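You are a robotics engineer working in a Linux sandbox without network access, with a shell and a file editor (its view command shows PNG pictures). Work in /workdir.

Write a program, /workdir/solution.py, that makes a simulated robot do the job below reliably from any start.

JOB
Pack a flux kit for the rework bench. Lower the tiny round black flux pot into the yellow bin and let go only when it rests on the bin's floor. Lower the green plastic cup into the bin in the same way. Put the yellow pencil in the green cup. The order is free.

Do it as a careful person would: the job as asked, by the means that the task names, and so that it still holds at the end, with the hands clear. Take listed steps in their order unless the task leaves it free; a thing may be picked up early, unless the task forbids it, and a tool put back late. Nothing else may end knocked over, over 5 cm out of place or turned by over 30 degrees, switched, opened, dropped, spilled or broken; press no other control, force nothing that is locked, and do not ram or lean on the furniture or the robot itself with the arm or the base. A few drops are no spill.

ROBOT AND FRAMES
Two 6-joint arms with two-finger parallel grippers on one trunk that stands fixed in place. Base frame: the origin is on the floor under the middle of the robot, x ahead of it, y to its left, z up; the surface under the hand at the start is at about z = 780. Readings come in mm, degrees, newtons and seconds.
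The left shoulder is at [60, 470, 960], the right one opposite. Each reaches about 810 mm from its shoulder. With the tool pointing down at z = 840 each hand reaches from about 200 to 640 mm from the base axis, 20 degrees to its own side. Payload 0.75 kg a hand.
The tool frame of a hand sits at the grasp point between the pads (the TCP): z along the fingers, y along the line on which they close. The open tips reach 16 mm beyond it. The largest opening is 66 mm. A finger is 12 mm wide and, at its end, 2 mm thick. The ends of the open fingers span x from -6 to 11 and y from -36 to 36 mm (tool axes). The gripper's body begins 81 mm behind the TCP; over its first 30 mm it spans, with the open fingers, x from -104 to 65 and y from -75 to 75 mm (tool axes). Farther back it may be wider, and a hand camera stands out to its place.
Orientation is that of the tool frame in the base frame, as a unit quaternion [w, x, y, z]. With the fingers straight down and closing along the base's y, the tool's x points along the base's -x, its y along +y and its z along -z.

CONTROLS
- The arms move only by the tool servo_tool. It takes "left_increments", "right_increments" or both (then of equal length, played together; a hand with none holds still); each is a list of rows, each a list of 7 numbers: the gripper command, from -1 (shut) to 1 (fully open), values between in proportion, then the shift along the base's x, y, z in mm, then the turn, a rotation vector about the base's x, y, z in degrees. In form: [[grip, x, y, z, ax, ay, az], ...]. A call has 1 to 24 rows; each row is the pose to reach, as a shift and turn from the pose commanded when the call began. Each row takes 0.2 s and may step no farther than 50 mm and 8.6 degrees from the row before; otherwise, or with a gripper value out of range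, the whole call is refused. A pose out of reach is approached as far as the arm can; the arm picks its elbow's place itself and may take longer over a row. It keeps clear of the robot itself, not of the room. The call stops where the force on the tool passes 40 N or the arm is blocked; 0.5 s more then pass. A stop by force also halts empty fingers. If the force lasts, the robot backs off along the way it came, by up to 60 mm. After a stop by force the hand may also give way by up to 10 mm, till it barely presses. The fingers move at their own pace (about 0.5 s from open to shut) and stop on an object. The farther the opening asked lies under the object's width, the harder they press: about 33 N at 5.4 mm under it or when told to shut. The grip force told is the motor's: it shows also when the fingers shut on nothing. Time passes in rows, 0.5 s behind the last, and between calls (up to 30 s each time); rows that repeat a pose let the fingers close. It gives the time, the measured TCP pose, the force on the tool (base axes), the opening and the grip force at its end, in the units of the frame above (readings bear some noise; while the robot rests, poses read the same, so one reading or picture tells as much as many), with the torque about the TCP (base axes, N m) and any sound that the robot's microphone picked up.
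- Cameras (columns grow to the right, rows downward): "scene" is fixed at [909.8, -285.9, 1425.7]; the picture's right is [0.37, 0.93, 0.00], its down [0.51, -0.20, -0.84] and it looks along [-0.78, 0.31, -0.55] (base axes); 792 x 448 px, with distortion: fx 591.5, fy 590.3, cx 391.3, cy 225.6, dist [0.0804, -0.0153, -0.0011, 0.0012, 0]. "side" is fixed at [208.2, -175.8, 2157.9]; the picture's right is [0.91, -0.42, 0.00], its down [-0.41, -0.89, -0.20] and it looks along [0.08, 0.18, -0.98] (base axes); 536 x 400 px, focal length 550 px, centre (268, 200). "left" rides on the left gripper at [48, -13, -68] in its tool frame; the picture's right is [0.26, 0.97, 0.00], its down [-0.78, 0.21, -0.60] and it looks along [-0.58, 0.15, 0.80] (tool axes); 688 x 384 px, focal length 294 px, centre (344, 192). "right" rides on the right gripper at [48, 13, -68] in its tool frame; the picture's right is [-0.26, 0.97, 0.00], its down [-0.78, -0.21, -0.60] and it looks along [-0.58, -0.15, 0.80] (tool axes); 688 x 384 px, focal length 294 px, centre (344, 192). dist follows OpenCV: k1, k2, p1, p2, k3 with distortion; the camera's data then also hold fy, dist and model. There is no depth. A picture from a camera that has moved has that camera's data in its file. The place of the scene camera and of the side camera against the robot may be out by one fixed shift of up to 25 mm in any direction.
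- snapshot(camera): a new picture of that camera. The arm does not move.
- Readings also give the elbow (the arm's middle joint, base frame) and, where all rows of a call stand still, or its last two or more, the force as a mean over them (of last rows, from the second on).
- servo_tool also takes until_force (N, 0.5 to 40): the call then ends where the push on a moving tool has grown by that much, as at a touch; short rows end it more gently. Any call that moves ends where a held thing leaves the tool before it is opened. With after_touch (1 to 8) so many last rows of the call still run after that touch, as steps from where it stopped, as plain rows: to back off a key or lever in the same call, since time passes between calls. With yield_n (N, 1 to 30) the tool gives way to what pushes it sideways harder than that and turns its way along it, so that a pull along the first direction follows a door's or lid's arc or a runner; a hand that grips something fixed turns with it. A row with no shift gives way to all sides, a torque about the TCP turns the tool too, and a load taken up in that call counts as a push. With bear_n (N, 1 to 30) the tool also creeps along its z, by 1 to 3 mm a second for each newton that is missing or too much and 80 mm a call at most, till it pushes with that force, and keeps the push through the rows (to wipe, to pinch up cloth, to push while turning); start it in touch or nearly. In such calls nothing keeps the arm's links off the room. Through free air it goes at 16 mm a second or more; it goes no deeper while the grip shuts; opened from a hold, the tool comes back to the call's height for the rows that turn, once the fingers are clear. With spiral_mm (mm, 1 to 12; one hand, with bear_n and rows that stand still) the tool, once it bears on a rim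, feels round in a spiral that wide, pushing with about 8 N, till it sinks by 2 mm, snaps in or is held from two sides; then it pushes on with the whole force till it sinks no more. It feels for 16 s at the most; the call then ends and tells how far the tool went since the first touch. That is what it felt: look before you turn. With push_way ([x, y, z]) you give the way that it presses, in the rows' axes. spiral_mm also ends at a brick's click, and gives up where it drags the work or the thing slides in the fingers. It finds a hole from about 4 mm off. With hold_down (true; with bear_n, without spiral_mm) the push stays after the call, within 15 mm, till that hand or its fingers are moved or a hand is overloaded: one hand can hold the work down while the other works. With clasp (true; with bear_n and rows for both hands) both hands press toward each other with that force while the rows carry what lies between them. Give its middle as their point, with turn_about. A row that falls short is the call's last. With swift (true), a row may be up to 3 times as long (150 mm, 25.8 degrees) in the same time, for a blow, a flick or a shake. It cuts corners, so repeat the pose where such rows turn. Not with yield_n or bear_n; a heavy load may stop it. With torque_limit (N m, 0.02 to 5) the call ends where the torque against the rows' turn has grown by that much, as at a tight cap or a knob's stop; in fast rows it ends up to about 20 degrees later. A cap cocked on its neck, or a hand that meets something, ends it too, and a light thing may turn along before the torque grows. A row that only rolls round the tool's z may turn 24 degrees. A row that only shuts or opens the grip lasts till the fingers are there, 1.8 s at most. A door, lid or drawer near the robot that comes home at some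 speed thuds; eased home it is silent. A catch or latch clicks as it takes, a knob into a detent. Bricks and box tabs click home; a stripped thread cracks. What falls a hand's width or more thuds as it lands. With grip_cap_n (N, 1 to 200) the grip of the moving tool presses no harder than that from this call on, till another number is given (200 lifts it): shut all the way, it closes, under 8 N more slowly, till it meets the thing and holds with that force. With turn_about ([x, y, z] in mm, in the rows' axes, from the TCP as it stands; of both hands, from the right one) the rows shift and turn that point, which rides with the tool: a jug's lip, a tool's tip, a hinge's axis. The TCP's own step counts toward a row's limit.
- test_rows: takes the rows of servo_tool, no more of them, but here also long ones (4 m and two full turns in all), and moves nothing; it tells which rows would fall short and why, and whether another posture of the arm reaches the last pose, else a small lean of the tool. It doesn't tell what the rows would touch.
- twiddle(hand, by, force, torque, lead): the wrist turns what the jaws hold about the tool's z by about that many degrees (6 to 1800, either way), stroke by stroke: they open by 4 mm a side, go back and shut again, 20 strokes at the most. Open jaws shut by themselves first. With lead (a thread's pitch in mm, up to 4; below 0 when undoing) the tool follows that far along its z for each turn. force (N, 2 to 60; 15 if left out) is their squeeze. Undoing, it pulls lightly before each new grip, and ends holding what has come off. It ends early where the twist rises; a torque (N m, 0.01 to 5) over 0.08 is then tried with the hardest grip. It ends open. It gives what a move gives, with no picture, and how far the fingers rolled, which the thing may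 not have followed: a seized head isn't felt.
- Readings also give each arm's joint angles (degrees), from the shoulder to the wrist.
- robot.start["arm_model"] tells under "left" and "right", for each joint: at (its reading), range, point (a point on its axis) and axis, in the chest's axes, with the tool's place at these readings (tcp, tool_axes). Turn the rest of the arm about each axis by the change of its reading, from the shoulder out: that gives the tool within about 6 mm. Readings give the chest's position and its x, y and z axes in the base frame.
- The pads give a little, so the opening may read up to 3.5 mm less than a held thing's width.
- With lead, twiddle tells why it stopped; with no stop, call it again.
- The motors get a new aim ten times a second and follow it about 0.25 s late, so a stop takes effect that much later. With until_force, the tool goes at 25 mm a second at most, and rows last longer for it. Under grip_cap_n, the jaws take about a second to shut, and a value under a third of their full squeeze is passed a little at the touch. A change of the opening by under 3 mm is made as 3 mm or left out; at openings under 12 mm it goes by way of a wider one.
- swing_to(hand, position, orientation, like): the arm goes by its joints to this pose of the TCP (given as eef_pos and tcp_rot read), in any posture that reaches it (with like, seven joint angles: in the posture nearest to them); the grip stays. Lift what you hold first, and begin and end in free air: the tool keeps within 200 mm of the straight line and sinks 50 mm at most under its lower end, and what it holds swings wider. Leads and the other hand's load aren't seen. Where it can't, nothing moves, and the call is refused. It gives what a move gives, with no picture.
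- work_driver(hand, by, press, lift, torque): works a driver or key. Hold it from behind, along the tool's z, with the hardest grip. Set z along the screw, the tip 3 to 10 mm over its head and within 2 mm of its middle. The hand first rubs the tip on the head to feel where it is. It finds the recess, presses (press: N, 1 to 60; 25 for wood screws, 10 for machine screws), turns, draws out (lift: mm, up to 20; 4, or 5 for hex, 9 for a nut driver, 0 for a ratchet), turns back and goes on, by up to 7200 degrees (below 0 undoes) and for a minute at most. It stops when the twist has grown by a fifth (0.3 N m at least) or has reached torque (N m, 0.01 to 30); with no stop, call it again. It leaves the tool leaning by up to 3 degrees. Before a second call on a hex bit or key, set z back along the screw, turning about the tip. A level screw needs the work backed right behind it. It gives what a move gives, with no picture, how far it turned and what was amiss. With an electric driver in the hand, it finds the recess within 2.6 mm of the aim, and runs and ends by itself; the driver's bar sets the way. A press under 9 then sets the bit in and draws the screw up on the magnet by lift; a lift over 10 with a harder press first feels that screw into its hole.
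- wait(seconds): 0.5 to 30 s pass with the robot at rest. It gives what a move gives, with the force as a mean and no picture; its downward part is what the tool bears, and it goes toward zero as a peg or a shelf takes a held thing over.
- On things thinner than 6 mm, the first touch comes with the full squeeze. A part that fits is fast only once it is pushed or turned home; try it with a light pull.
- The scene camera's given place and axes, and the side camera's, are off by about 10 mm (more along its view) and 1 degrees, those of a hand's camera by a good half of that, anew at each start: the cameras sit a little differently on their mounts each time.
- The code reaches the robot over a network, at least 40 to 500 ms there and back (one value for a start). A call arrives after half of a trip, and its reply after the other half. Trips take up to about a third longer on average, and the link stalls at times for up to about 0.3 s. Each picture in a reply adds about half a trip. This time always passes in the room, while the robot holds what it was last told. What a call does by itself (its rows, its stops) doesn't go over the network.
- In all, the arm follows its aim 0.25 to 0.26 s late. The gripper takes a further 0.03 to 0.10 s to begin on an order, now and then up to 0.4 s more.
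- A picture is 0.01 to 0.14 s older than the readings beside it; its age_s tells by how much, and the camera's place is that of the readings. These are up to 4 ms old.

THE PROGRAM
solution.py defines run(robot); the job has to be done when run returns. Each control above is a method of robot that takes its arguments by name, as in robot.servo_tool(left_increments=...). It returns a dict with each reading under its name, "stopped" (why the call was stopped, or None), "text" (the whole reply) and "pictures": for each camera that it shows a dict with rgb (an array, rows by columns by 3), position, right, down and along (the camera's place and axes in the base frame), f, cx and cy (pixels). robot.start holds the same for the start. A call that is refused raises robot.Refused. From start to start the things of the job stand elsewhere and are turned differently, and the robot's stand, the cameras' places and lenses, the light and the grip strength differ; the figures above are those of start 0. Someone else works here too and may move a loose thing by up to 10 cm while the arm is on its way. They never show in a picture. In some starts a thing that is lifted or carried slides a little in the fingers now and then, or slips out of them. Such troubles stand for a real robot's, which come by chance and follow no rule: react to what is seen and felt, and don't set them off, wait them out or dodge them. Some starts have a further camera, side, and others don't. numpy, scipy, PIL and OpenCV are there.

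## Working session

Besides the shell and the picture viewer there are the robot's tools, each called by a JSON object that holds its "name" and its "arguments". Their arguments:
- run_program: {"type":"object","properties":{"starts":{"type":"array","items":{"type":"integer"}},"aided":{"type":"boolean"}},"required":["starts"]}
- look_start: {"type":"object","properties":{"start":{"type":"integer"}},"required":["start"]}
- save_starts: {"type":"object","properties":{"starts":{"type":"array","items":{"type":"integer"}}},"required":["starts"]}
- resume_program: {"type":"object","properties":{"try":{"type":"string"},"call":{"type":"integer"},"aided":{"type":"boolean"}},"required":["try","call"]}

Start 0 reads:
time: 0.0
left_eef_pos: [344.4, 237.6, 1092.0]
left_tcp_rot: [-0.004, 0.001, 1.0, 0.003]
left_contact_force: [-0.2, -0.6, 0.7]
left_ft_torque: [-0.02, -0.01, -0.01]
left_finger_gap: 65.9
left_grasp_force: 0.1
left_joint angles: [39.2, 2.2, 0.0, 81.2, 0.0, 97.2, 39.1]
left_elbow: [115.0, 425.1, 1257.1]
right_eef_pos: [285.3, -52.4, 1090.6]
right_tcp_rot: [-0.003, 0.0, 1.0, -0.006]
right_contact_force: [-0.6, -1.1, 0.2]
right_ft_torque: [0.03, -0.06, -0.02]
right_finger_gap: 65.9
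right_grasp_force: 0.0
right_joint angles: [61.7, 27.6, 0.0, 44.4, 0.0, 108.7, 61.6]
right_elbow: [151.0, -301.0, 1198.0]
chest position: [-0.1, 0.0, 960.2]
chest axes: [[1.0, -0.0002, 0.0], [0.0002, 1.0, 0.0], [0.0, 0.0, 1.0]]
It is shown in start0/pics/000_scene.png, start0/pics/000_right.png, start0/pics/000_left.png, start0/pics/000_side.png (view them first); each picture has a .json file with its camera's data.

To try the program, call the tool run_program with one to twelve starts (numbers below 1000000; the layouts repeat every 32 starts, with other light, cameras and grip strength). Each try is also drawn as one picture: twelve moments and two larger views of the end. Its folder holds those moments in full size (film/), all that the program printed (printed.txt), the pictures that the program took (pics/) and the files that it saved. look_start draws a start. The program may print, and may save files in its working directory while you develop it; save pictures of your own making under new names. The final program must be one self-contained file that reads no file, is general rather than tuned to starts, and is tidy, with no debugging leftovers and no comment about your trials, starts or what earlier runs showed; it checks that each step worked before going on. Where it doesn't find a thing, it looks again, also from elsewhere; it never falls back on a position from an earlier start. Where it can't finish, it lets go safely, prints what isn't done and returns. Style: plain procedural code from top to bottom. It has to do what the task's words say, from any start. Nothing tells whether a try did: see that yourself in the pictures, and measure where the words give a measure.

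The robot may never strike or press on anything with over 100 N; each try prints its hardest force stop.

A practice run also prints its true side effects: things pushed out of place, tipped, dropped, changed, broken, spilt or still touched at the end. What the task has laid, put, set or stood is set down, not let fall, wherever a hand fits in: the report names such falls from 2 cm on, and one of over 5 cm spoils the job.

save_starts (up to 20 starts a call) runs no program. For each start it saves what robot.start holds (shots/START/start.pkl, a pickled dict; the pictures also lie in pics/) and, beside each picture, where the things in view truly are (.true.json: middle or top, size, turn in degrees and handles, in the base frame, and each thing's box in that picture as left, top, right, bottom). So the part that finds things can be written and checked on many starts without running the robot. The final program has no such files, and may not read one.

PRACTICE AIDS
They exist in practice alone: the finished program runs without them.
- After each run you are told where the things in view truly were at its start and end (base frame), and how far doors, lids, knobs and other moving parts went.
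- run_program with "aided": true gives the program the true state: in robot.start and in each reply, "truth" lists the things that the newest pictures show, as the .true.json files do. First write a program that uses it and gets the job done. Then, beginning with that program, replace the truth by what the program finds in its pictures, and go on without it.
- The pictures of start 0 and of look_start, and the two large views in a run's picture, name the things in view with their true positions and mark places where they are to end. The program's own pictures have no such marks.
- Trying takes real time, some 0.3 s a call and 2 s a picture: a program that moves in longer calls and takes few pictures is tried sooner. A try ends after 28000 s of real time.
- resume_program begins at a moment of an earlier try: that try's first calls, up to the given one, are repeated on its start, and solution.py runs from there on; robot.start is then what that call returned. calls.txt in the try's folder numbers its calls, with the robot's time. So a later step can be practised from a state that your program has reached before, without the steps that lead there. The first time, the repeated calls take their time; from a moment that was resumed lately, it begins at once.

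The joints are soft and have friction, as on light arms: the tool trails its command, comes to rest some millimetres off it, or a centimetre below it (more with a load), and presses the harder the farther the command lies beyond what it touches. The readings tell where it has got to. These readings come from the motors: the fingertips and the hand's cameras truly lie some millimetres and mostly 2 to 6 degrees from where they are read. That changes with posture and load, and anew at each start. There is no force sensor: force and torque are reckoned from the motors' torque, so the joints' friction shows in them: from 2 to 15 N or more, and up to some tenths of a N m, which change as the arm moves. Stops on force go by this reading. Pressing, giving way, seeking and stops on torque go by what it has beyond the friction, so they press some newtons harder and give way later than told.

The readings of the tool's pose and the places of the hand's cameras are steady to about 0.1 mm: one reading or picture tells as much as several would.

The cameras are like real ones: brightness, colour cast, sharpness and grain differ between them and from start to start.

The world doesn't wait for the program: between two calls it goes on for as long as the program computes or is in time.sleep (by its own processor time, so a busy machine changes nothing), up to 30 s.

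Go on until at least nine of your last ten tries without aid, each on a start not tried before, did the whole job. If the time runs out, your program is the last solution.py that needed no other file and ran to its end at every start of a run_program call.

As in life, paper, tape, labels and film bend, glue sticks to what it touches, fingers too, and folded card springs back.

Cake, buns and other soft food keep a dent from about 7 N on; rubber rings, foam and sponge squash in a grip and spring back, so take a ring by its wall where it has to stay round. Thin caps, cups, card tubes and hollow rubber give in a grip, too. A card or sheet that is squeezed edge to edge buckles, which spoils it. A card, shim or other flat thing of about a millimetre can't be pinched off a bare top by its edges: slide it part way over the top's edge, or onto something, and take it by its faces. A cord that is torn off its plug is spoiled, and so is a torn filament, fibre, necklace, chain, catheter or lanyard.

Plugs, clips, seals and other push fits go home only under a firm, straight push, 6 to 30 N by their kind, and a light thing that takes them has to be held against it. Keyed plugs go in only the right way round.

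```bash
cd /workdir; ls -laR . | head -50; for f in start0/pics/*.json; do echo $f; cat $f; echo; done; python3 -c "import numpy, scipy, cv2, PIL; print(numpy.__version__, scipy.__version__, cv2.__version__, PIL.__version__)"; nproc; free -g
```

```text
.:
total 16
drwxr-xr-x  4 agent agent 4096 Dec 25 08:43 .
drwxr-xr-x 22 root  root  4096 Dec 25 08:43 ..
drwxr-xr-x  2 agent agent 4096 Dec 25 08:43 pics
drwxr-xr-x  3 agent agent 4096 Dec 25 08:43 start0

./pics:
total 8
drwxr-xr-x 2 agent agent 4096 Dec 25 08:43 .
drwxr-xr-x 4 agent agent 4096 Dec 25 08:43 ..

./start0:
total 12
drwxr-xr-x 3 agent agent 4096 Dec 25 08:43 .
drwxr-xr-x 4 agent agent 4096 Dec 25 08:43 ..
drwxr-xr-x 2 agent agent 4096 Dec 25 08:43 pics

./start0/pics:
total 1588
drwxr-xr-x 2 agent agent   4096 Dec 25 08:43 .
drwxr-xr-x 3 agent agent   4096 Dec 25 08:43 ..
-rw-r--r-- 1 agent agent    196 Jan  1  1970 000_left.json
-rw-r--r-- 1 agent agent 400137 Jan  1  1970 000_left.png
-rw-r--r-- 1 agent agent    197 Jan  1  1970 000_right.json
-rw-r--r-- 1 agent agent 348980 Jan  1  1970 000_right.png
-rw-r--r-- 1 agent agent    275 Jan  1  1970 000_scene.json
-rw-r--r-- 1 agent agent 466096 Jan  1  1970 000_scene.png
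-rw-r--r-- 1 agent agent    197 Jan  1  1970 000_side.json
-rw-r--r-- 1 agent agent 380055 Jan  1  1970 000_side.png
start0/pics/000_left.json
{"position": [297.2, 224.3, 1159.6], "right": [-0.2539, 0.9672, 0.0081], "down": [0.7804, 0.1999, 0.5925], "along": [0.5715, 0.1567, -0.8055], "f": 294.3, "cx": 344.0, "cy": 192.0, "age_s": 0.043}
start0/pics/000_right.json
{"position": [238.9, -38.9, 1158.4], "right": [0.2559, 0.9666, -0.0121], "down": [0.7792, -0.1988, 0.5944], "along": [0.5722, -0.1615, -0.804], "f": 294.3, "cx": 344.0, "cy": 192.0, "age_s": 0.048}
start0/pics/000_scene.json
{"position": [909.8, -285.9, 1425.7], "right": [0.3721, 0.9282, 0.0], "down": [0.5071, -0.2033, -0.8376], "along": [-0.7774, 0.3117, -0.5463], "f": 591.5, "cx": 391.3, "cy": 225.6, "fy": 590.3, "dist": [0.0804, -0.0153, -0.0011, 0.0012, 0], "model": "radial", "age_s": 0.026}
start0/pics/000_side.json
{"position": [208.2, -175.8, 2157.9], "right": [0.9083, -0.4182, 0.0], "down": [-0.4101, -0.8906, -0.1967], "along": [0.0823, 0.1787, -0.9805], "f": 549.5, "cx": 268.0, "cy": 200.0, "age_s": 0.043}
2.3.5 1.16.1 4.12.0 12.3.0
2
               total        used        free      shared  buff/cache   available
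Mem:               3           0           3           0           0           3
Swap:              0           0           0
```

View /workdir/start0/pics/000_scene.png

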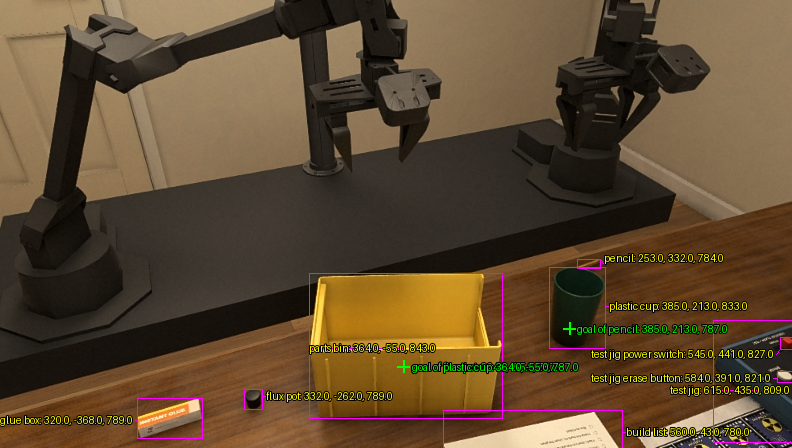

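View /workdir/start0/pics/000_right.png

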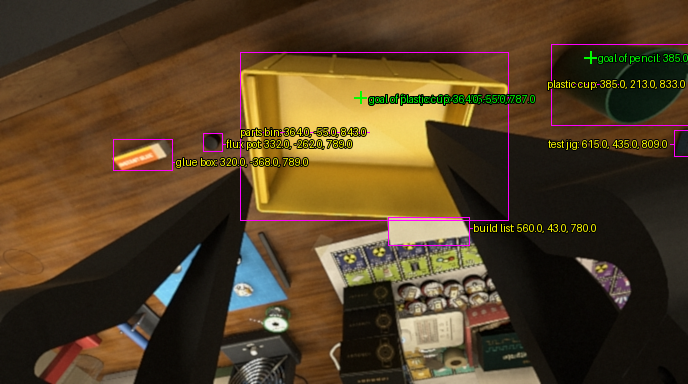

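View /workdir/start0/pics/000_left.png

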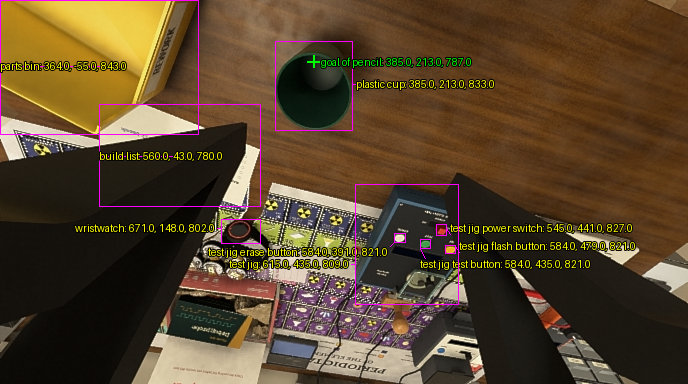

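View /workdir/start0/pics/000_side.png

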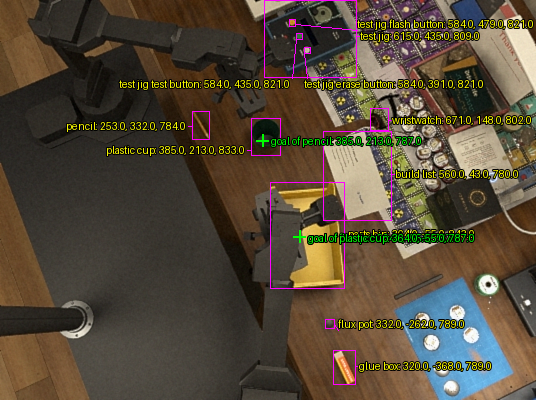

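{"name": "save_starts", "arguments": {"starts": [0,1,2,3,4,5,6,7,8,9,10,11,12,13,14,15,16,17,18,19]}}

```text
shots/0: start.pkl, pics/000_scene.true.json, pics/000_right.true.json, pics/000_left.true.json, pics/000_side.true.json
shots/1: start.pkl, pics/000_scene.true.json, pics/000_right.true.json, pics/000_left.true.json, pics/000_side.true.json
shots/2: start.pkl, pics/000_scene.true.json, pics/000_right.true.json, pics/000_left.true.json, pics/000_side.true.json
shots/3: start.pkl, pics/000_scene.true.json, pics/000_right.true.json, pics/000_left.true.json, pics/000_side.true.json
shots/4: start.pkl, pics/000_scene.true.json, pics/000_right.true.json, pics/000_left.true.json, pics/000_side.true.json
shots/5: start.pkl, pics/000_scene.true.json, pics/000_right.true.json, pics/000_left.true.json, pics/000_side.true.json
shots/6: start.pkl, pics/000_scene.true.json, pics/000_right.true.json, pics/000_left.true.json, pics/000_side.true.json
shots/7: start.pkl, pics/000_scene.true.json, pics/000_right.true.json, pics/000_left.true.json, pics/000_side.true.json
shots/8: start.pkl, pics/000_scene.true.json, pics/000_right.true.json, pics/000_left.true.json, pics/000_side.true.json
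shots/9: start.pkl, pics/000_scene.true.json, pics/000_right.true.json, pics/000_left.true.json, pics/000_side.true.json
shots/10: start.pkl, pics/000_scene.true.json, pics/000_right.true.json, pics/000_left.true.json, pics/000_side.true.json
shots/11: start.pkl, pics/000_scene.true.json, pics/000_right.true.json, pics/000_left.true.json, pics/000_side.true.json
shots/12: start.pkl, pics/000_scene.true.json, pics/000_right.true.json, pics/000_left.true.json, pics/000_side.true.json
shots/13: start.pkl, pics/000_scene.true.json, pics/000_right.true.json, pics/000_left.true.json, pics/000_side.true.json
shots/14: start.pkl, pics/000_scene.true.json, pics/000_right.true.json, pics/000_left.true.json, pics/000_side.true.json
shots/15: start.pkl, pics/000_scene.true.json, pics/000_right.true.json, pics/000_left.true.json, pics/000_side.true.json
shots/16: start.pkl, pics/000_scene.true.json, pics/000_right.true.json, pics/000_left.true.json, pics/000_side.true.json
shots/17: start.pkl, pics/000_scene.true.json, pics/000_right.true.json, pics/000_left.true.json, pics/000_side.true.json
shots/18: start.pkl, pics/000_scene.true.json, pics/000_right.true.json, pics/000_left.true.json, pics/000_side.true.json
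shots/19: start.pkl, pics/000_scene.true.json, pics/000_right.true.json, pics/000_left.true.json, pics/000_side.true.json
```

```bash
cd /workdir; ls shots/0 shots/0/pics; cat shots/0/pics/000_scene.true.json; echo; python3 -c "
import pickle
s=pickle.load(open('shots/0/start.pkl','rb'))
for k,v in s.items():
    if k=='pictures':
        for c,p in v.items(): print(c,{a:(b if a!='rgb' else b.shape) for a,b in p.items()})
    else: print(k,repr(v))
"
```

```text
shots/0:
pics
start.pkl

shots/0/pics:
000_left.json
000_left.png
000_left.true.json
000_right.json
000_right.png
000_right.true.json
000_scene.json
000_scene.png
000_scene.true.json
000_side.json
000_side.png
000_side.true.json
{"time_s": 0.0, "things": [{"name": "flux pot", "centre": [332.0, -262.0, 789.0], "size": [21.0, 21.0, 18.0], "yaw": -106.0, "tilt": 0, "foot_top_z": [780.0, 798.0], "box": [244, 389, 262, 409]}, {"name": "parts bin", "centre": [364.0, -55.0, 843.0], "size": [150.0, 235.0, 125.0], "yaw": 159.0, "tilt": 0, "foot_top_z": [780.0, 905.0], "handles": [[404.0, 52.0, 845.0]], "box": [309, 273, 502, 418]}, {"name": "plastic cup", "centre": [385.0, 213.0, 833.0], "size": [70.0, 68.0, 105.0], "yaw": 149.0, "tilt": 0, "foot_top_z": [780.0, 885.0], "box": [549, 267, 605, 348]}, {"name": "pencil", "centre": [253.0, 332.0, 784.0], "size": [88.0, 8.0, 7.0], "yaw": -85.0, "tilt": 0, "foot_top_z": [780.0, 787.0], "box": [577, 259, 600, 268]}, {"name": "test jig power switch", "centre": [545.0, 441.0, 827.0], "handles": [[545.0, 441.0, 828.0]], "moves": "slides", "axis": [0.0, -1.0, 0.0], "now": 0.0, "shut_open": [0.0, 12.0], "box": [780, 337, 794, 349]}, {"name": "test jig erase button", "centre": [584.0, 391.0, 821.0], "handles": [[584.0, 391.0, 824.0]], "moves": "slides", "axis": [0.0, 0.0, -1.0], "now":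 -0.0, "shut_open": [0.0, 2.0], "box": [777, 371, 792, 382]}, {"name": "test jig test button", "centre": [584.0, 435.0, 821.0], "handles": [[584.0, 435.0, 824.0]], "moves": "slides", "axis": [0.0, 0.0, -1.0], "now": -0.0, "shut_open": [0.0, 2.0]}, {"name": "build list", "centre": [560.0, 43.0, 780.0], "corners": [[632.0, 139.0, 780.0], [518.0, 155.0, 780.0], [489.0, -53.0, 780.0], [603.0, -69.0, 780.0]], "top_z": 781.0, "own_corners": [[518.0, 155.0, 780.0], [489.0, -53.0, 780.0], [603.0, -69.0, 780.0], [632.0, 139.0, 780.0]], "lies_open": 1.0, "box": [443, 410, 622, 454]}, {"name": "glue box", "centre": [320.0, -368.0, 789.0], "size": [18.0, 20.0, 75.0], "yaw": -90.0, "tilt": 90, "foot_top_z": [780.0, 798.0], "box": [137, 398, 202, 438]}, {"name": "test jig flash button", "centre": [584.0, 479.0, 821.0], "handles": [[584.0, 479.0, 824.0]], "moves": "slides", "axis": [0.0, 0.0, -1.0], "now": -0.0, "shut_open": [0.0, 2.0]}, {"name": "wristwatch", "centre": [671.0, 148.0, 802.0], "size": [58.0, 28.0, 43.0], "yaw": -90.0, "tilt": 2, "foot_top_z": [779.0, 824.0]}, {"name": "test jig", "centre": [615.0, 435.0, 809.0], "size": [150.0, 200.0, 58.0], "yaw": -90.0, "tilt": 0, "foot_top_z": [780.0, 838.0], "box": [713, 320, 805, 442]}]}
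stopped None
text 'time: 0.0\nleft_eef_pos: [344.4, 237.6, 1092.0]\nleft_tcp_rot: [-0.004, 0.001, 1.0, 0.003]\nleft_contact_force: [-0.2, -0.6, 0.7]\nleft_ft_torque: [-0.02, -0.01, -0.01]\nleft_finger_gap: 65.9\nleft_grasp_force: 0.1\nleft_joint angles: [39.2, 2.2, 0.0, 81.2, 0.0, 97.2, 39.1]\nleft_elbow: [115.0, 425.1, 1257.1]\nright_eef_pos: [285.3, -52.4, 1090.6]\nright_tcp_rot: [-0.003, 0.0, 1.0, -0.006]\nright_contact_force: [-0.6, -1.1, 0.2]\nright_ft_torque: [0.03, -0.06, -0.02]\nright_finger_gap: 65.9\nright_grasp_force: 0.0\nright_joint angles: [61.7, 27.6, 0.0, 44.4, 0.0, 108.7, 61.6]\nright_elbow: [151.0, -301.0, 1198.0]\nchest position: [-0.1, 0.0, 960.2]\nchest axes: [[1.0, -0.0002, 0.0], [0.0002, 1.0, 0.0], [0.0, 0.0, 1.0]]'
time 0.0
left_eef_pos [344.4, 237.6, 1092.0]
left_tcp_rot [-0.004, 0.001, 1.0, 0.003]
left_contact_force [-0.2, -0.6, 0.7]
left_ft_torque [-0.02, -0.01, -0.01]
left_finger_gap 65.9
left_grasp_force 0.1
left_joint angles [39.2, 2.2, 0.0, 81.2, 0.0, 97.2, 39.1]
left_elbow [115.0, 425.1, 1257.1]
right_eef_pos [285.3, -52.4, 1090.6]
right_tcp_rot [-0.003, 0.0, 1.0, -0.006]
right_contact_force [-0.6, -1.1, 0.2]
right_ft_torque [0.03, -0.06, -0.02]
right_finger_gap 65.9
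right_grasp_force 0.0
right_joint angles [61.7, 27.6, 0.0, 44.4, 0.0, 108.7, 61.6]
right_elbow [151.0, -301.0, 1198.0]
chest position [-0.1, 0.0, 960.2]
chest axes [[1.0, -0.0002, 0.0], [0.0002, 1.0, 0.0], [0.0, 0.0, 1.0]]
scene {'position': array([ 909.8, -285.9, 1425.7]), 'right': array([0.3721, 0.9282, 0.    ]), 'down': array([ 0.5071, -0.2033, -0.8376]), 'along': array([-0.7774,  0.3117, -0.5463]), 'f': 591.5, 'cx': 391.3, 'cy': 225.6, 'fy': 590.3, 'dist': array([ 0.0804, -0.0153, -0.0011,  0.0012,  0.    ]), 'model': 'radial', 'age_s': 0.026, 'rgb': (448, 792, 3)}
right {'position': array([ 238.9,  -38.9, 1158.4]), 'right': array([ 0.2559,  0.9666, -0.0121]), 'down': array([ 0.7792, -0.1988,  0.5944]), 'along': array([ 0.5722, -0.1615, -0.804 ]), 'f': 294.3, 'cx': 344.0, 'cy': 192.0, 'age_s': 0.048, 'rgb': (384, 688, 3)}
left {'position': array([ 297.2,  224.3, 1159.6]), 'right': array([-0.2539,  0.9672,  0.0081]), 'down': array([0.7804, 0.1999, 0.5925]), 'along': array([ 0.5715,  0.1567, -0.8055]), 'f': 294.3, 'cx': 344.0, 'cy': 192.0, 'age_s': 0.043, 'rgb': (384, 688, 3)}
side {'position': array([ 208.2, -175.8, 2157.9]), 'right': array([ 0.9083, -0.4182,  0.    ]), 'down': array([-0.4101, -0.8906, -0.1967]), 'along': array([ 0.0823,  0.1787, -0.9805]), 'f': 549.5, 'cx': 268.0, 'cy': 200.0, 'age_s': 0.043, 'rgb': (400, 536, 3)}
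arm_model {'left': {'at': [39.23, 2.22, 0.0, 81.19, 0.05, 97.15, 39.1], 'range': [[-175.0, 175.0], [-104.0, 70.0], [0.0, 0.0], [2.0, 178.0], [-175.0, 175.0], [-105.0, 126.0], [-175.0, 175.0]], 'point': [[60.0, 470.0, -48.0], [60.0, 470.0, 0.0], [60.0, 470.0, 0.0], [115.1, 425.0, 297.5], [269.0, 299.4, 320.4], [346.0, 236.6, 331.9], [345.1, 237.1, 227.1]], 'axis': [[0.0, 0.0, -1.0], [0.6324, 0.7747, 0.0], [0.0, 0.0, 0.0], [0.6324, 0.7747, 0.0], [-0.7696, 0.6282, -0.1147], [0.6324, 0.7746, -0.0008], [0.0082, -0.0056, 1.0]], 'slides': [False, False, False, False, False, False, False], 'tcp': [344.4, 237.7, 132.1], 'tool_axes': [[-1.0, 0.0015, 0.0074], [0.0016, 1.0, 0.0056], [-0.0074, 0.0056, -1.0]]}, 'right': {'at': [61.65, 27.63, 0.0, 44.44, 0.03, 108.72, 61.59], 'range': [[-175.0, 175.0], [-104.0, 70.0], [0.0, 0.0], [2.0, 178.0], [-175.0, 175.0], [-105.0, 126.0], [-175.0, 175.0]], 'point': [[60.0, -470.0, -48.1], [60.0, -470.0, 0.0], [60.0, -470.0, 0.0], [151.1, -301.1, 238.2], [241.5, -133.6, 299.7], [286.6, -49.9, 330.5], [285.9, -51.2, 225.8]], 'axis': [[0.0, 0.0, 1.0], [-0.8801, 0.4748, 0.0], [0.0, 0.0, 0.0], [-0.8801, 0.4748, 0.0], [0.4517, 0.8374, 0.3078], [-0.8802, 0.4747, 0.0005], [-0.007, -0.0119, -0.9999]], 'slides': [False, False, False, False, False, False, False], 'tcp': [285.3, -52.3, 130.8], 'tool_axes': [[-1.0, -0.0005, 0.0062], [-0.0006, 0.9999, -0.0119], [-0.0062, -0.0119, -0.9999]]}}
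```

```bash
cd /workdir; cat > summ.py <<'E'
import json,glob,pickle,sys,os
import numpy as np
def truth(s):
    T={}
    for f in glob.glob(f'shots/{s}/pics/*.true.json'):
        for t in json.load(open(f))['things']:
            T.setdefault(t['name'],t)
    return T
if __name__=='__main__':
  for s in sorted(int(x) for x in os.listdir('shots')):
    T=truth(s); st=pickle.load(open(f'shots/{s}/start.pkl','rb'))
    print(s,list(st['pictures']), 'L',st['left_eef_pos'],'R',st['right_eef_pos'],'chest',st['chest position'],'scene',st['pictures']['scene']['position'], st['pictures']['scene']['rgb'].shape, st['arm_model']['left']['point'][1])
    for n in ['flux pot','parts bin','plastic cup','pencil']:
        t=T.get(n)
        if t: print('    ',n,t['centre'],t['size'],t['yaw'],t['tilt'],t['foot_top_z'])
        else: print('    ',n,'MISSING')
    print('     others',[(n,[int(x) for x in t['centre'][:2]]) for n,t in T.items() if n not in ['flux pot','parts bin','plastic cup','pencil'] and 'button' not in n and 'switch' not in n])
E
python3 summ.py
```

```text
0 ['scene', 'right', 'left', 'side'] L [344.4, 237.6, 1092.0] R [285.3, -52.4, 1090.6] chest [-0.1, 0.0, 960.2] scene [ 909.8 -285.9 1425.7] (448, 792, 3) [60.0, 470.0, 0.0]
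     flux pot [332.0, -262.0, 789.0] [21.0, 21.0, 18.0] -106.0 0 [780.0, 798.0]
     parts bin [364.0, -55.0, 843.0] [150.0, 235.0, 125.0] 159.0 0 [780.0, 905.0]
     plastic cup [385.0, 213.0, 833.0] [70.0, 68.0, 105.0] 149.0 0 [780.0, 885.0]
     pencil [253.0, 332.0, 784.0] [88.0, 8.0, 7.0] -85.0 0 [780.0, 787.0]
     others [('build list', [560, 43]), ('glue box', [320, -368]), ('wristwatch', [671, 148]), ('test jig', [615, 435])]
1 ['scene', 'right', 'left', 'side'] L [278.7, 82.2, 1091.1] R [264.8, -118.4, 1091.3] chest [-0.1, 0.1, 960.0] scene [ 696.9  432.7 1648.7] (448, 792, 3) [60.0, 470.0, 0.0]
     flux pot [505.0, -410.0, 789.0] [21.0, 21.0, 18.0] 106.0 0 [780.0, 798.0]
     parts bin [372.0, -121.0, 843.0] [150.0, 235.0, 125.0] -140.0 0 [780.0, 905.0]
     plastic cup [389.0, 97.0, 833.0] [70.0, 68.0, 105.0] 180.0 0 [780.0, 885.0]
     pencil [355.0, 288.0, 784.0] [88.0, 8.0, 7.0] -123.0 0 [780.0, 787.0]
     others [('glue box', [370, -418])]
2 ['scene', 'right', 'left', 'side'] L [269.6, 107.7, 1115.5] R [267.2, -112.6, 1091.8] chest [-0.1, 0.0, 960.1] scene [ 784.3 -310.8 1509.1] (448, 792, 3) [60.0, 470.0, 0.0]
     flux pot [331.0, -246.0, 789.0] [21.0, 21.0, 18.0] 135.0 0 [780.0, 798.0]
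     parts bin [366.0, -83.0, 843.0] [150.0, 235.0, 125.0] 107.0 0 [780.0, 905.0]
     plastic cup [406.0, 77.0, 833.0] [70.0, 68.0, 105.0] -1.0 0 [780.0, 885.0]
     pencil [378.0, 248.0, 784.0] [88.0, 8.0, 7.0] -94.0 0 [780.0, 787.0]
     others [('glue box', [370, -418])]
3 ['scene', 'right', 'left', 'side'] L [313.0, 166.6, 1091.4] R [315.3, -161.8, 1091.5] chest [-0.1, 0.0, 960.0] scene [ 701.5 -247.4 1678. ] (448, 792, 3) [60.0, 470.0, 0.0]
     flux pot [320.0, -306.0, 789.0] [21.0, 21.0, 18.0] 156.0 0 [780.0, 798.0]
     parts bin [415.0, -122.0, 843.0] [150.0, 235.0, 125.0] 159.0 0 [780.0, 905.0]
     plastic cup [438.0, 100.0, 833.0] [70.0, 68.0, 105.0] 49.0 0 [780.0, 885.0]
     pencil [303.0, 350.0, 784.0] [88.0, 8.0, 7.0] 57.0 0 [780.0, 787.0]
     others [('glue box', [370, -418])]
4 ['scene', 'right', 'left', 'side'] L [299.2, 190.0, 1091.5] R [272.7, -99.1, 1091.5] chest [-0.0, -0.2, 960.1] scene [ 806.5  134.5 1635. ] (448, 792, 3) [60.0, 470.0, 0.0]
     flux pot [361.0, -214.0, 789.0] [21.0, 21.0, 18.0] 133.0 0 [780.0, 798.0]
     parts bin [447.0, -23.0, 843.0] [150.0, 235.0, 125.0] -88.0 0 [780.0, 905.0]
     plastic cup [404.0, 150.0, 833.0] [70.0, 68.0, 105.0] -63.0 0 [780.0, 885.0]
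     pencil [369.0, 305.0, 784.0] [88.0, 8.0, 7.0] -54.0 0 [780.0, 787.0]
     others [('glue box', [420, -368])]
5 ['scene', 'right', 'left', 'side'] L [276.5, 88.0, 1090.9] R [314.0, -163.1, 1091.8] chest [0.0, 0.0, 959.9] scene [ 805.7 -207.8 1691.4] (448, 792, 3) [60.0, 470.0, 0.0]
     flux pot [456.0, -379.0, 789.0] [21.0, 21.0, 18.0] -22.0 0 [780.0, 798.0]
     parts bin [355.0, -133.0, 843.0] [150.0, 235.0, 125.0] -173.0 0 [780.0, 905.0]
     plastic cup [350.0, 90.0, 833.0] [70.0, 68.0, 105.0] -20.0 0 [780.0, 885.0]
     pencil [256.0, 325.0, 784.0] [88.0, 8.0, 7.0] 137.0 0 [780.0, 787.0]
     others [('glue box', [320, -418]), ('build list', [560, -7]), ('antistatic brush', [569, -325]), ('top gift box lid', [732, -195]), ('circuit board', [540, -400]), ('open watch head', [540, -400])]
6 ['scene', 'right', 'left', 'side'] L [262.9, 123.2, 1091.5] R [270.2, -105.1, 1092.0] chest [0.1, 0.1, 960.0] scene [ 837.  -522.4 1804.1] (448, 792, 3) [60.0, 470.0, 0.0]
     flux pot [313.0, -256.0, 789.0] [21.0, 21.0, 18.0] -45.0 0 [780.0, 798.0]
     parts bin [304.0, -102.0, 843.0] [150.0, 235.0, 125.0] -1.0 0 [780.0, 905.0]
     plastic cup [292.0, 91.0, 833.0] [70.0, 68.0, 105.0] 44.0 0 [780.0, 885.0]
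     pencil [250.0, 331.0, 784.0] [88.0, 8.0, 7.0] 112.0 0 [780.0, 787.0]
     others [('build list', [560, -57])]
7 ['scene', 'right', 'left', 'side'] L [271.6, 103.0, 1091.6] R [262.2, -123.9, 1130.0] chest [0.1, -0.1, 960.0] scene [ 836.2  249.5 1580.8] (448, 792, 3) [60.0, 470.0, 0.0]
     flux pot [454.0, -302.0, 789.0] [21.0, 21.0, 18.0] -141.0 0 [780.0, 798.0]
     parts bin [409.0, -85.0, 843.0] [150.0, 235.0, 125.0] -8.0 0 [780.0, 905.0]
     plastic cup [358.0, 148.0, 833.0] [70.0, 68.0, 105.0] -63.0 0 [780.0, 885.0]
     pencil [470.0, 269.0, 784.0] [88.0, 8.0, 7.0] -128.0 0 [780.0, 787.0]
     others []
8 ['scene', 'right', 'left', 'side'] L [270.5, 105.0, 1128.3] R [268.8, -108.9, 1091.3] chest [0.2, 0.2, 960.0] scene [ 827.1 -300.6 1532.5] (448, 792, 3) [60.0, 470.0, 0.0]
     flux pot [388.0, -273.0, 789.0] [21.0, 21.0, 18.0] 138.0 0 [780.0, 798.0]
     parts bin [426.0, -96.0, 843.0] [150.0, 235.0, 125.0] 170.0 0 [780.0, 905.0]
     plastic cup [370.0, 156.0, 833.0] [70.0, 68.0, 105.0] 65.0 0 [780.0, 885.0]
     pencil [480.0, 226.0, 784.0] [88.0, 8.0, 7.0] -36.0 0 [780.0, 787.0]
     others []
9 ['scene', 'right', 'left', 'side'] L [313.3, 165.6, 1091.6] R [278.9, -80.2, 1117.3] chest [-0.2, -0.2, 960.0] scene [ 672.5  374.2 1584.2] (448, 792, 3) [60.0, 470.0, 0.0]
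     flux pot [336.0, -320.0, 789.0] [21.0, 21.0, 18.0] -13.0 0 [780.0, 798.0]
     parts bin [372.0, -111.0, 843.0] [150.0, 235.0, 125.0] 19.0 0 [780.0, 905.0]
     plastic cup [464.0, 248.0, 833.0] [70.0, 68.0, 105.0] 65.0 0 [780.0, 885.0]
     pencil [321.0, 217.0, 784.0] [88.0, 8.0, 7.0] -108.0 0 [780.0, 787.0]
     others []
10 ['scene', 'right', 'left', 'side'] L [271.7, 101.7, 1091.0] R [310.1, -171.9, 1091.8] chest [-0.1, 0.1, 959.9] scene [ 908.3   62.8 1399.1] (448, 792, 3) [60.0, 470.0, 0.0]
     flux pot [254.0, -275.0, 789.0] [21.0, 21.0, 18.0] -112.0 0 [780.0, 798.0]
     parts bin [322.0, -91.0, 843.0] [150.0, 235.0, 125.0] 75.0 0 [780.0, 905.0]
     plastic cup [324.0, 89.0, 833.0] [70.0, 68.0, 105.0] 96.0 0 [780.0, 885.0]
     pencil [353.0, 262.0, 784.0] [88.0, 8.0, 7.0] -145.0 0 [780.0, 787.0]
     others [('glue box', [320, -418]), ('build list', [560, -7]), ('antistatic brush', [569, -325]), ('circuit board', [540, -400]), ('open watch head', [540, -400]), ('top gift box lid', [732, -195])]
11 ['scene', 'right', 'left', 'side'] L [310.4, 171.7, 1091.8] R [281.9, -68.1, 1090.7] chest [0.0, 0.1, 959.9] scene [ 945.6 -138.8 1396.7] (448, 792, 3) [60.0, 470.0, 0.0]
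     flux pot [244.0, -286.0, 789.0] [21.0, 21.0, 18.0] 100.0 0 [780.0, 798.0]
     parts bin [331.0, -31.0, 843.0] [150.0, 235.0, 125.0] -83.0 0 [780.0, 905.0]
     plastic cup [351.0, 143.0, 833.0] [70.0, 68.0, 105.0] 64.0 0 [780.0, 885.0]
     pencil [453.0, 235.0, 784.0] [88.0, 8.0, 7.0] 42.0 0 [780.0, 787.0]
     others [('build list', [560, -7])]
12 ['scene', 'right', 'left', 'side'] L [266.4, 115.0, 1091.6] R [269.3, -107.1, 1091.3] chest [-0.0, -0.0, 959.9] scene [ 788.3  337.8 1507.1] (448, 792, 3) [60.0, 470.0, 0.0]
     flux pot [320.0, -328.0, 789.0] [21.0, 21.0, 18.0] -160.0 0 [780.0, 798.0]
     parts bin [365.0, -145.0, 843.0] [150.0, 235.0, 125.0] 90.0 0 [780.0, 905.0]
     plastic cup [444.0, 151.0, 833.0] [70.0, 68.0, 105.0] 106.0 0 [780.0, 885.0]
     pencil [386.0, 266.0, 784.0] [88.0, 8.0, 7.0] -168.0 0 [780.0, 787.0]
     others []
13 ['scene', 'right', 'left', 'side'] L [275.1, 93.1, 1128.0] R [260.8, -127.0, 1091.8] chest [0.0, 0.1, 960.0] scene [ 459.2  466.1 1640.7] (448, 792, 3) [60.0, 470.0, 0.0]
     flux pot [307.0, -377.0, 789.0] [21.0, 21.0, 18.0] 42.0 0 [780.0, 798.0]
     parts bin [396.0, -128.0, 843.0] [150.0, 235.0, 125.0] 37.0 0 [780.0, 905.0]
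     plastic cup [312.0, 181.0, 833.0] [70.0, 68.0, 105.0] 136.0 0 [780.0, 885.0]
     pencil [385.0, 290.0, 784.0] [88.0, 8.0, 7.0] -163.0 0 [780.0, 787.0]
     others [('glue box', [370, -418])]
14 ['scene', 'right', 'left', 'side'] L [346.3, 234.9, 1092.2] R [277.6, -84.6, 1090.6] chest [0.1, -0.0, 960.2] scene [ 761.2  467.1 1584.3] (448, 792, 3) [60.0, 470.0, 0.0]
     flux pot [458.0, -173.0, 789.0] [21.0, 21.0, 18.0] 33.0 0 [780.0, 798.0]
     parts bin [366.0, -17.0, 843.0] [150.0, 235.0, 125.0] -93.0 0 [780.0, 905.0]
     plastic cup [392.0, 157.0, 833.0] [70.0, 68.0, 105.0] -68.0 0 [780.0, 885.0]
     pencil [420.0, 385.0, 784.0] [88.0, 8.0, 7.0] 99.0 0 [780.0, 787.0]
     others []
15 ['scene', 'right', 'left', 'side'] L [270.7, 104.0, 1091.6] R [316.1, -159.7, 1091.5] chest [-0.0, 0.1, 960.2] scene [ 778.2   91.7 1597.2] (448, 792, 3) [60.0, 470.0, 0.0]
     flux pot [454.0, -287.0, 789.0] [21.0, 21.0, 18.0] 96.0 0 [780.0, 798.0]
     parts bin [383.0, -145.0, 843.0] [150.0, 235.0, 125.0] -95.0 0 [780.0, 905.0]
     plastic cup [346.0, 133.0, 833.0] [70.0, 68.0, 105.0] 130.0 0 [780.0, 885.0]
     pencil [482.0, 118.0, 784.0] [88.0, 8.0, 7.0] -2.0 0 [780.0, 787.0]
     others [('glue box', [370, -418])]
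16 ['scene', 'right', 'left', 'side'] L [348.3, 232.3, 1091.7] R [279.6, -78.4, 1091.3] chest [-0.2, 0.0, 959.7] scene [1032.3 -508.9 1714.6] (448, 792, 3) [60.0, 470.0, 0.0]
     flux pot [312.0, -285.0, 789.0] [21.0, 21.0, 18.0] 177.0 0 [780.0, 798.0]
     parts bin [414.0, 4.0, 843.0] [150.0, 235.0, 125.0] -2.0 0 [780.0, 905.0]
     plastic cup [311.0, 192.0, 833.0] [70.0, 68.0, 105.0] -64.0 0 [780.0, 885.0]
     pencil [399.0, 229.0, 784.0] [88.0, 8.0, 7.0] 121.0 0 [780.0, 787.0]
     others [('glue box', [370, -368]), ('build list', [610, 43])]
17 ['scene', 'right', 'left', 'side'] L [311.6, 168.7, 1113.6] R [275.5, -90.8, 1091.0] chest [-0.1, 0.2, 959.9] scene [ 719.3  390.1 1596.1] (448, 792, 3) [60.0, 470.0, 0.0]
     flux pot [457.0, -254.0, 789.0] [21.0, 21.0, 18.0] 146.0 0 [780.0, 798.0]
     parts bin [329.0, -33.0, 843.0] [150.0, 235.0, 125.0] -51.0 0 [780.0, 905.0]
     plastic cup [391.0, 160.0, 833.0] [70.0, 68.0, 105.0] -60.0 0 [780.0, 885.0]
     pencil [263.0, 311.0, 784.0] [88.0, 8.0, 7.0] 149.0 0 [780.0, 787.0]
     others [('glue box', [320, -368]), ('build list', [560, 43])]
18 ['scene', 'right', 'left', 'side'] L [304.3, 182.4, 1128.3] R [277.9, -83.6, 1091.1] chest [-0.1, -0.0, 960.1] scene [ 694.7  424.9 1586.7] (448, 792, 3) [60.0, 470.0, 0.0]
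     flux pot [508.0, -249.0, 789.0] [21.0, 21.0, 18.0] 160.0 0 [780.0, 798.0]
     parts bin [439.0, -76.0, 843.0] [150.0, 235.0, 125.0] -176.0 0 [780.0, 905.0]
     plastic cup [399.0, 235.0, 833.0] [70.0, 68.0, 105.0] 17.0 0 [780.0, 885.0]
     pencil [549.0, 168.0, 784.0] [88.0, 8.0, 7.0] -121.0 0 [780.0, 787.0]
     others []
19 ['scene', 'right', 'left', 'side'] L [266.7, 114.9, 1091.6] R [314.2, -163.1, 1091.8] chest [0.1, 0.2, 960.0] scene [ 788.  -555.4 1925. ] (448, 792, 3) [60.0, 470.0, 0.0]
     flux pot [418.0, -333.0, 789.0] [21.0, 21.0, 18.0] 103.0 0 [780.0, 798.0]
     parts bin [332.0, -119.0, 843.0] [150.0, 235.0, 125.0] 174.0 0 [780.0, 905.0]
     plastic cup [396.0, 87.0, 833.0] [70.0, 68.0, 105.0] -2.0 0 [780.0, 885.0]
     pencil [397.0, 297.0, 784.0] [88.0, 8.0, 7.0] -171.0 0 [780.0, 787.0]
     others [('glue box', [370, -418])]
```

```bash
cd /workdir; cat > mont.py <<'E'
import sys,cv2,numpy as np
def mont(files,out,cols,scale=1.0,label=True):
    ims=[]
    for f in files:
        im=cv2.imread(f)
        if im is None: im=np.zeros((100,100,3),np.uint8)
        if scale!=1: im=cv2.resize(im,None,fx=scale,fy=scale,interpolation=cv2.INTER_AREA if scale<1 else cv2.INTER_CUBIC)
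        if label: cv2.putText(im,f[-34:],(3,14),0,0.45,(0,255,255),1)
        ims.append(im)
    h=max(i.shape[0] for i in ims);w=max(i.shape[1] for i in ims)
    rows=(len(ims)+cols-1)//cols
    M=np.zeros((rows*h,cols*w,3),np.uint8)
    for k,i in enumerate(ims):
        M[k//cols*h:k//cols*h+i.shape[0],k%cols*w:k%cols*w+i.shape[1]]=i
    cv2.imwrite(out,M)
if __name__=='__main__':
    mont(sys.argv[4:],sys.argv[1],int(sys.argv[2]),float(sys.argv[3]))
E
mkdir -p v; python3 mont.py v/a.png 3 0.8 shots/{0,1,2,3,4,5,6,7,8,9,10,11}/pics/000_scene.png;  python3 mont.py v/b.png 3 0.8 shots/{12,13,14,15,16,17,18,19}/pics/000_scene.png
```

```text
(no output)
```

View /workdir/v/a.png

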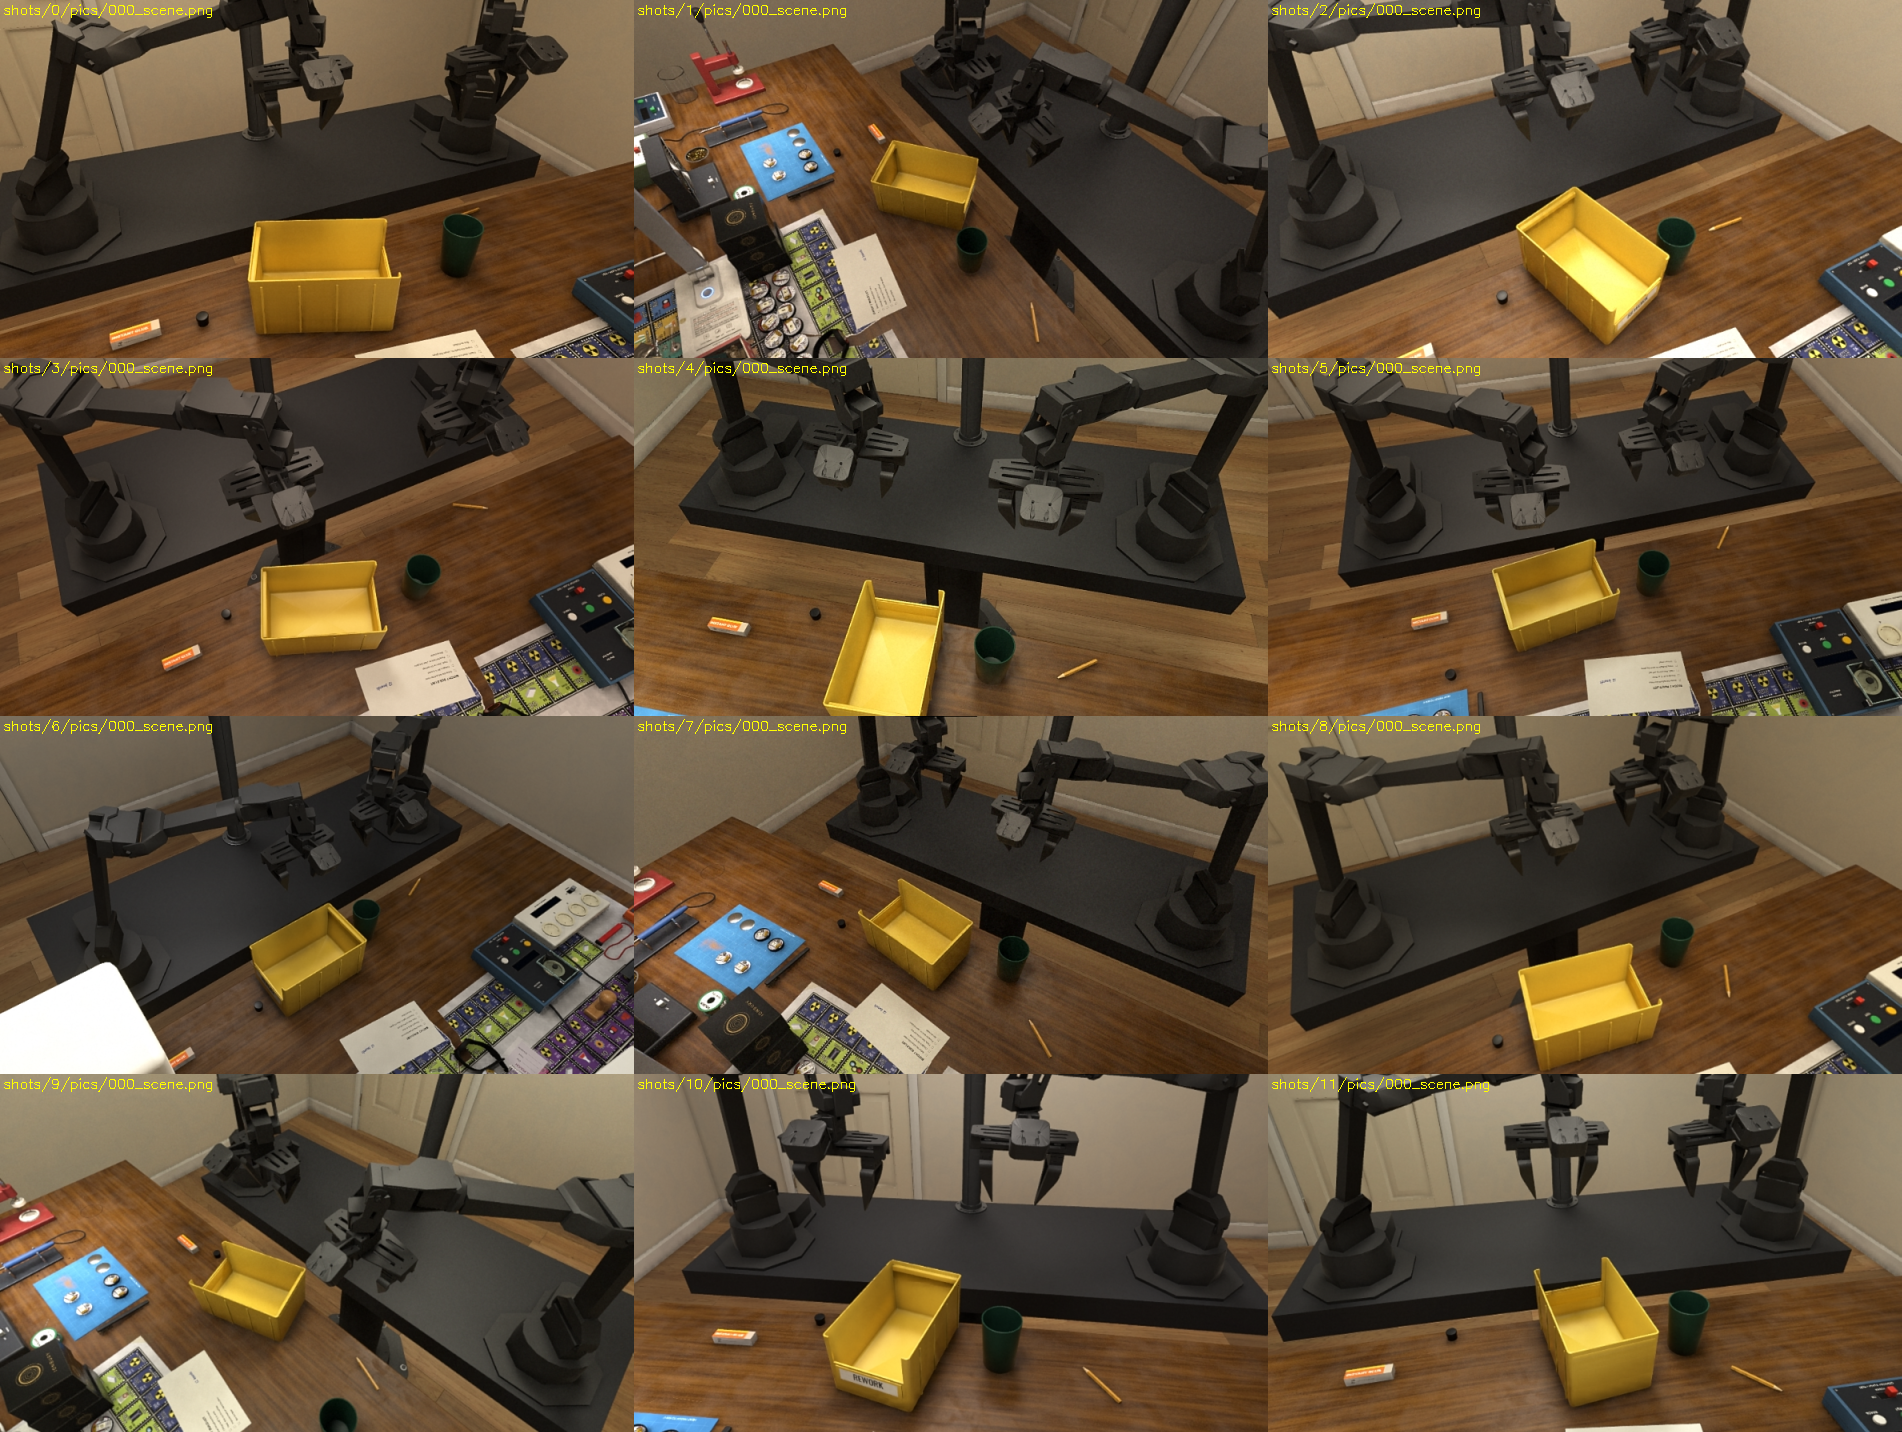

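View /workdir/v/b.png

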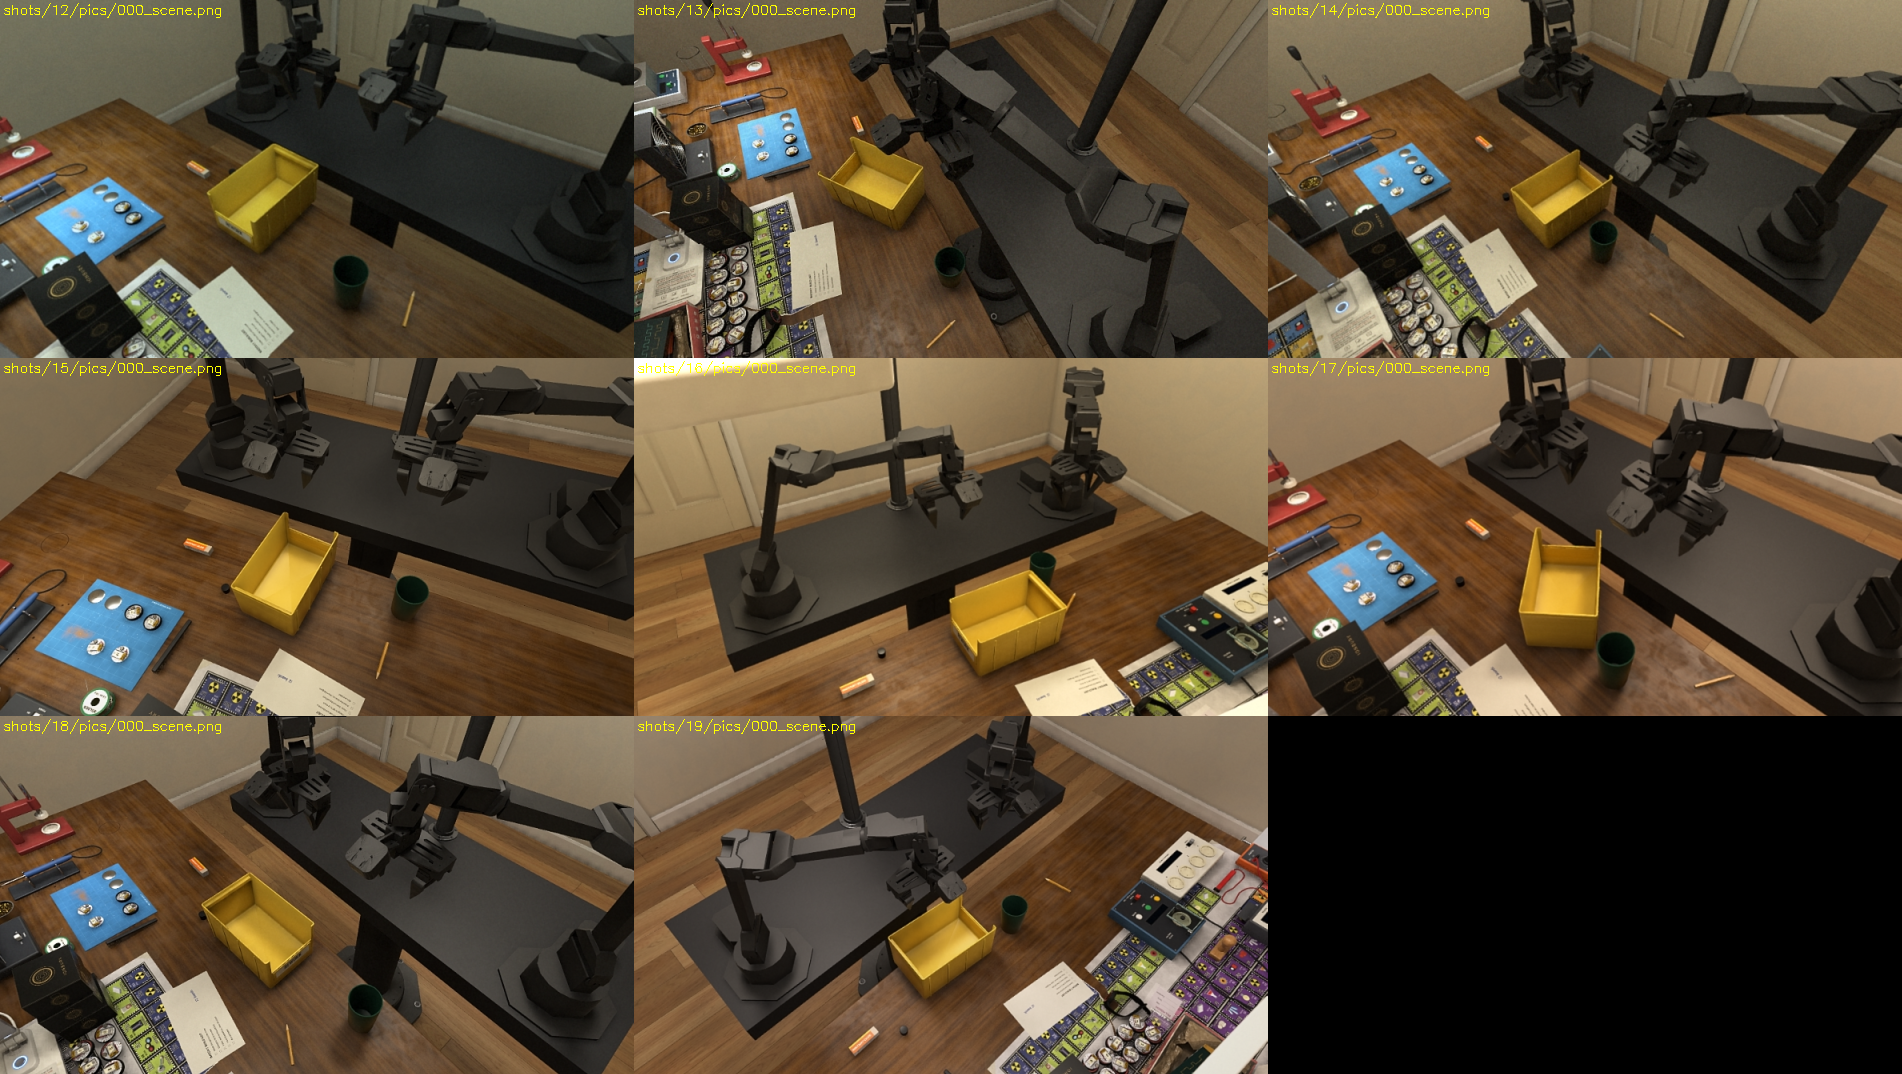

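```bash
cd /workdir; python3 mont.py v/a.png 4 0.9 shots/{1,2,3,4,5,6,7,8,9,10,11,12}/pics/000_side.png;  python3 mont.py v/b.png 3 0.9 shots/{1,2,4,6,10,12}/pics/000_{left,right}.png
```

```text
(no output)
```

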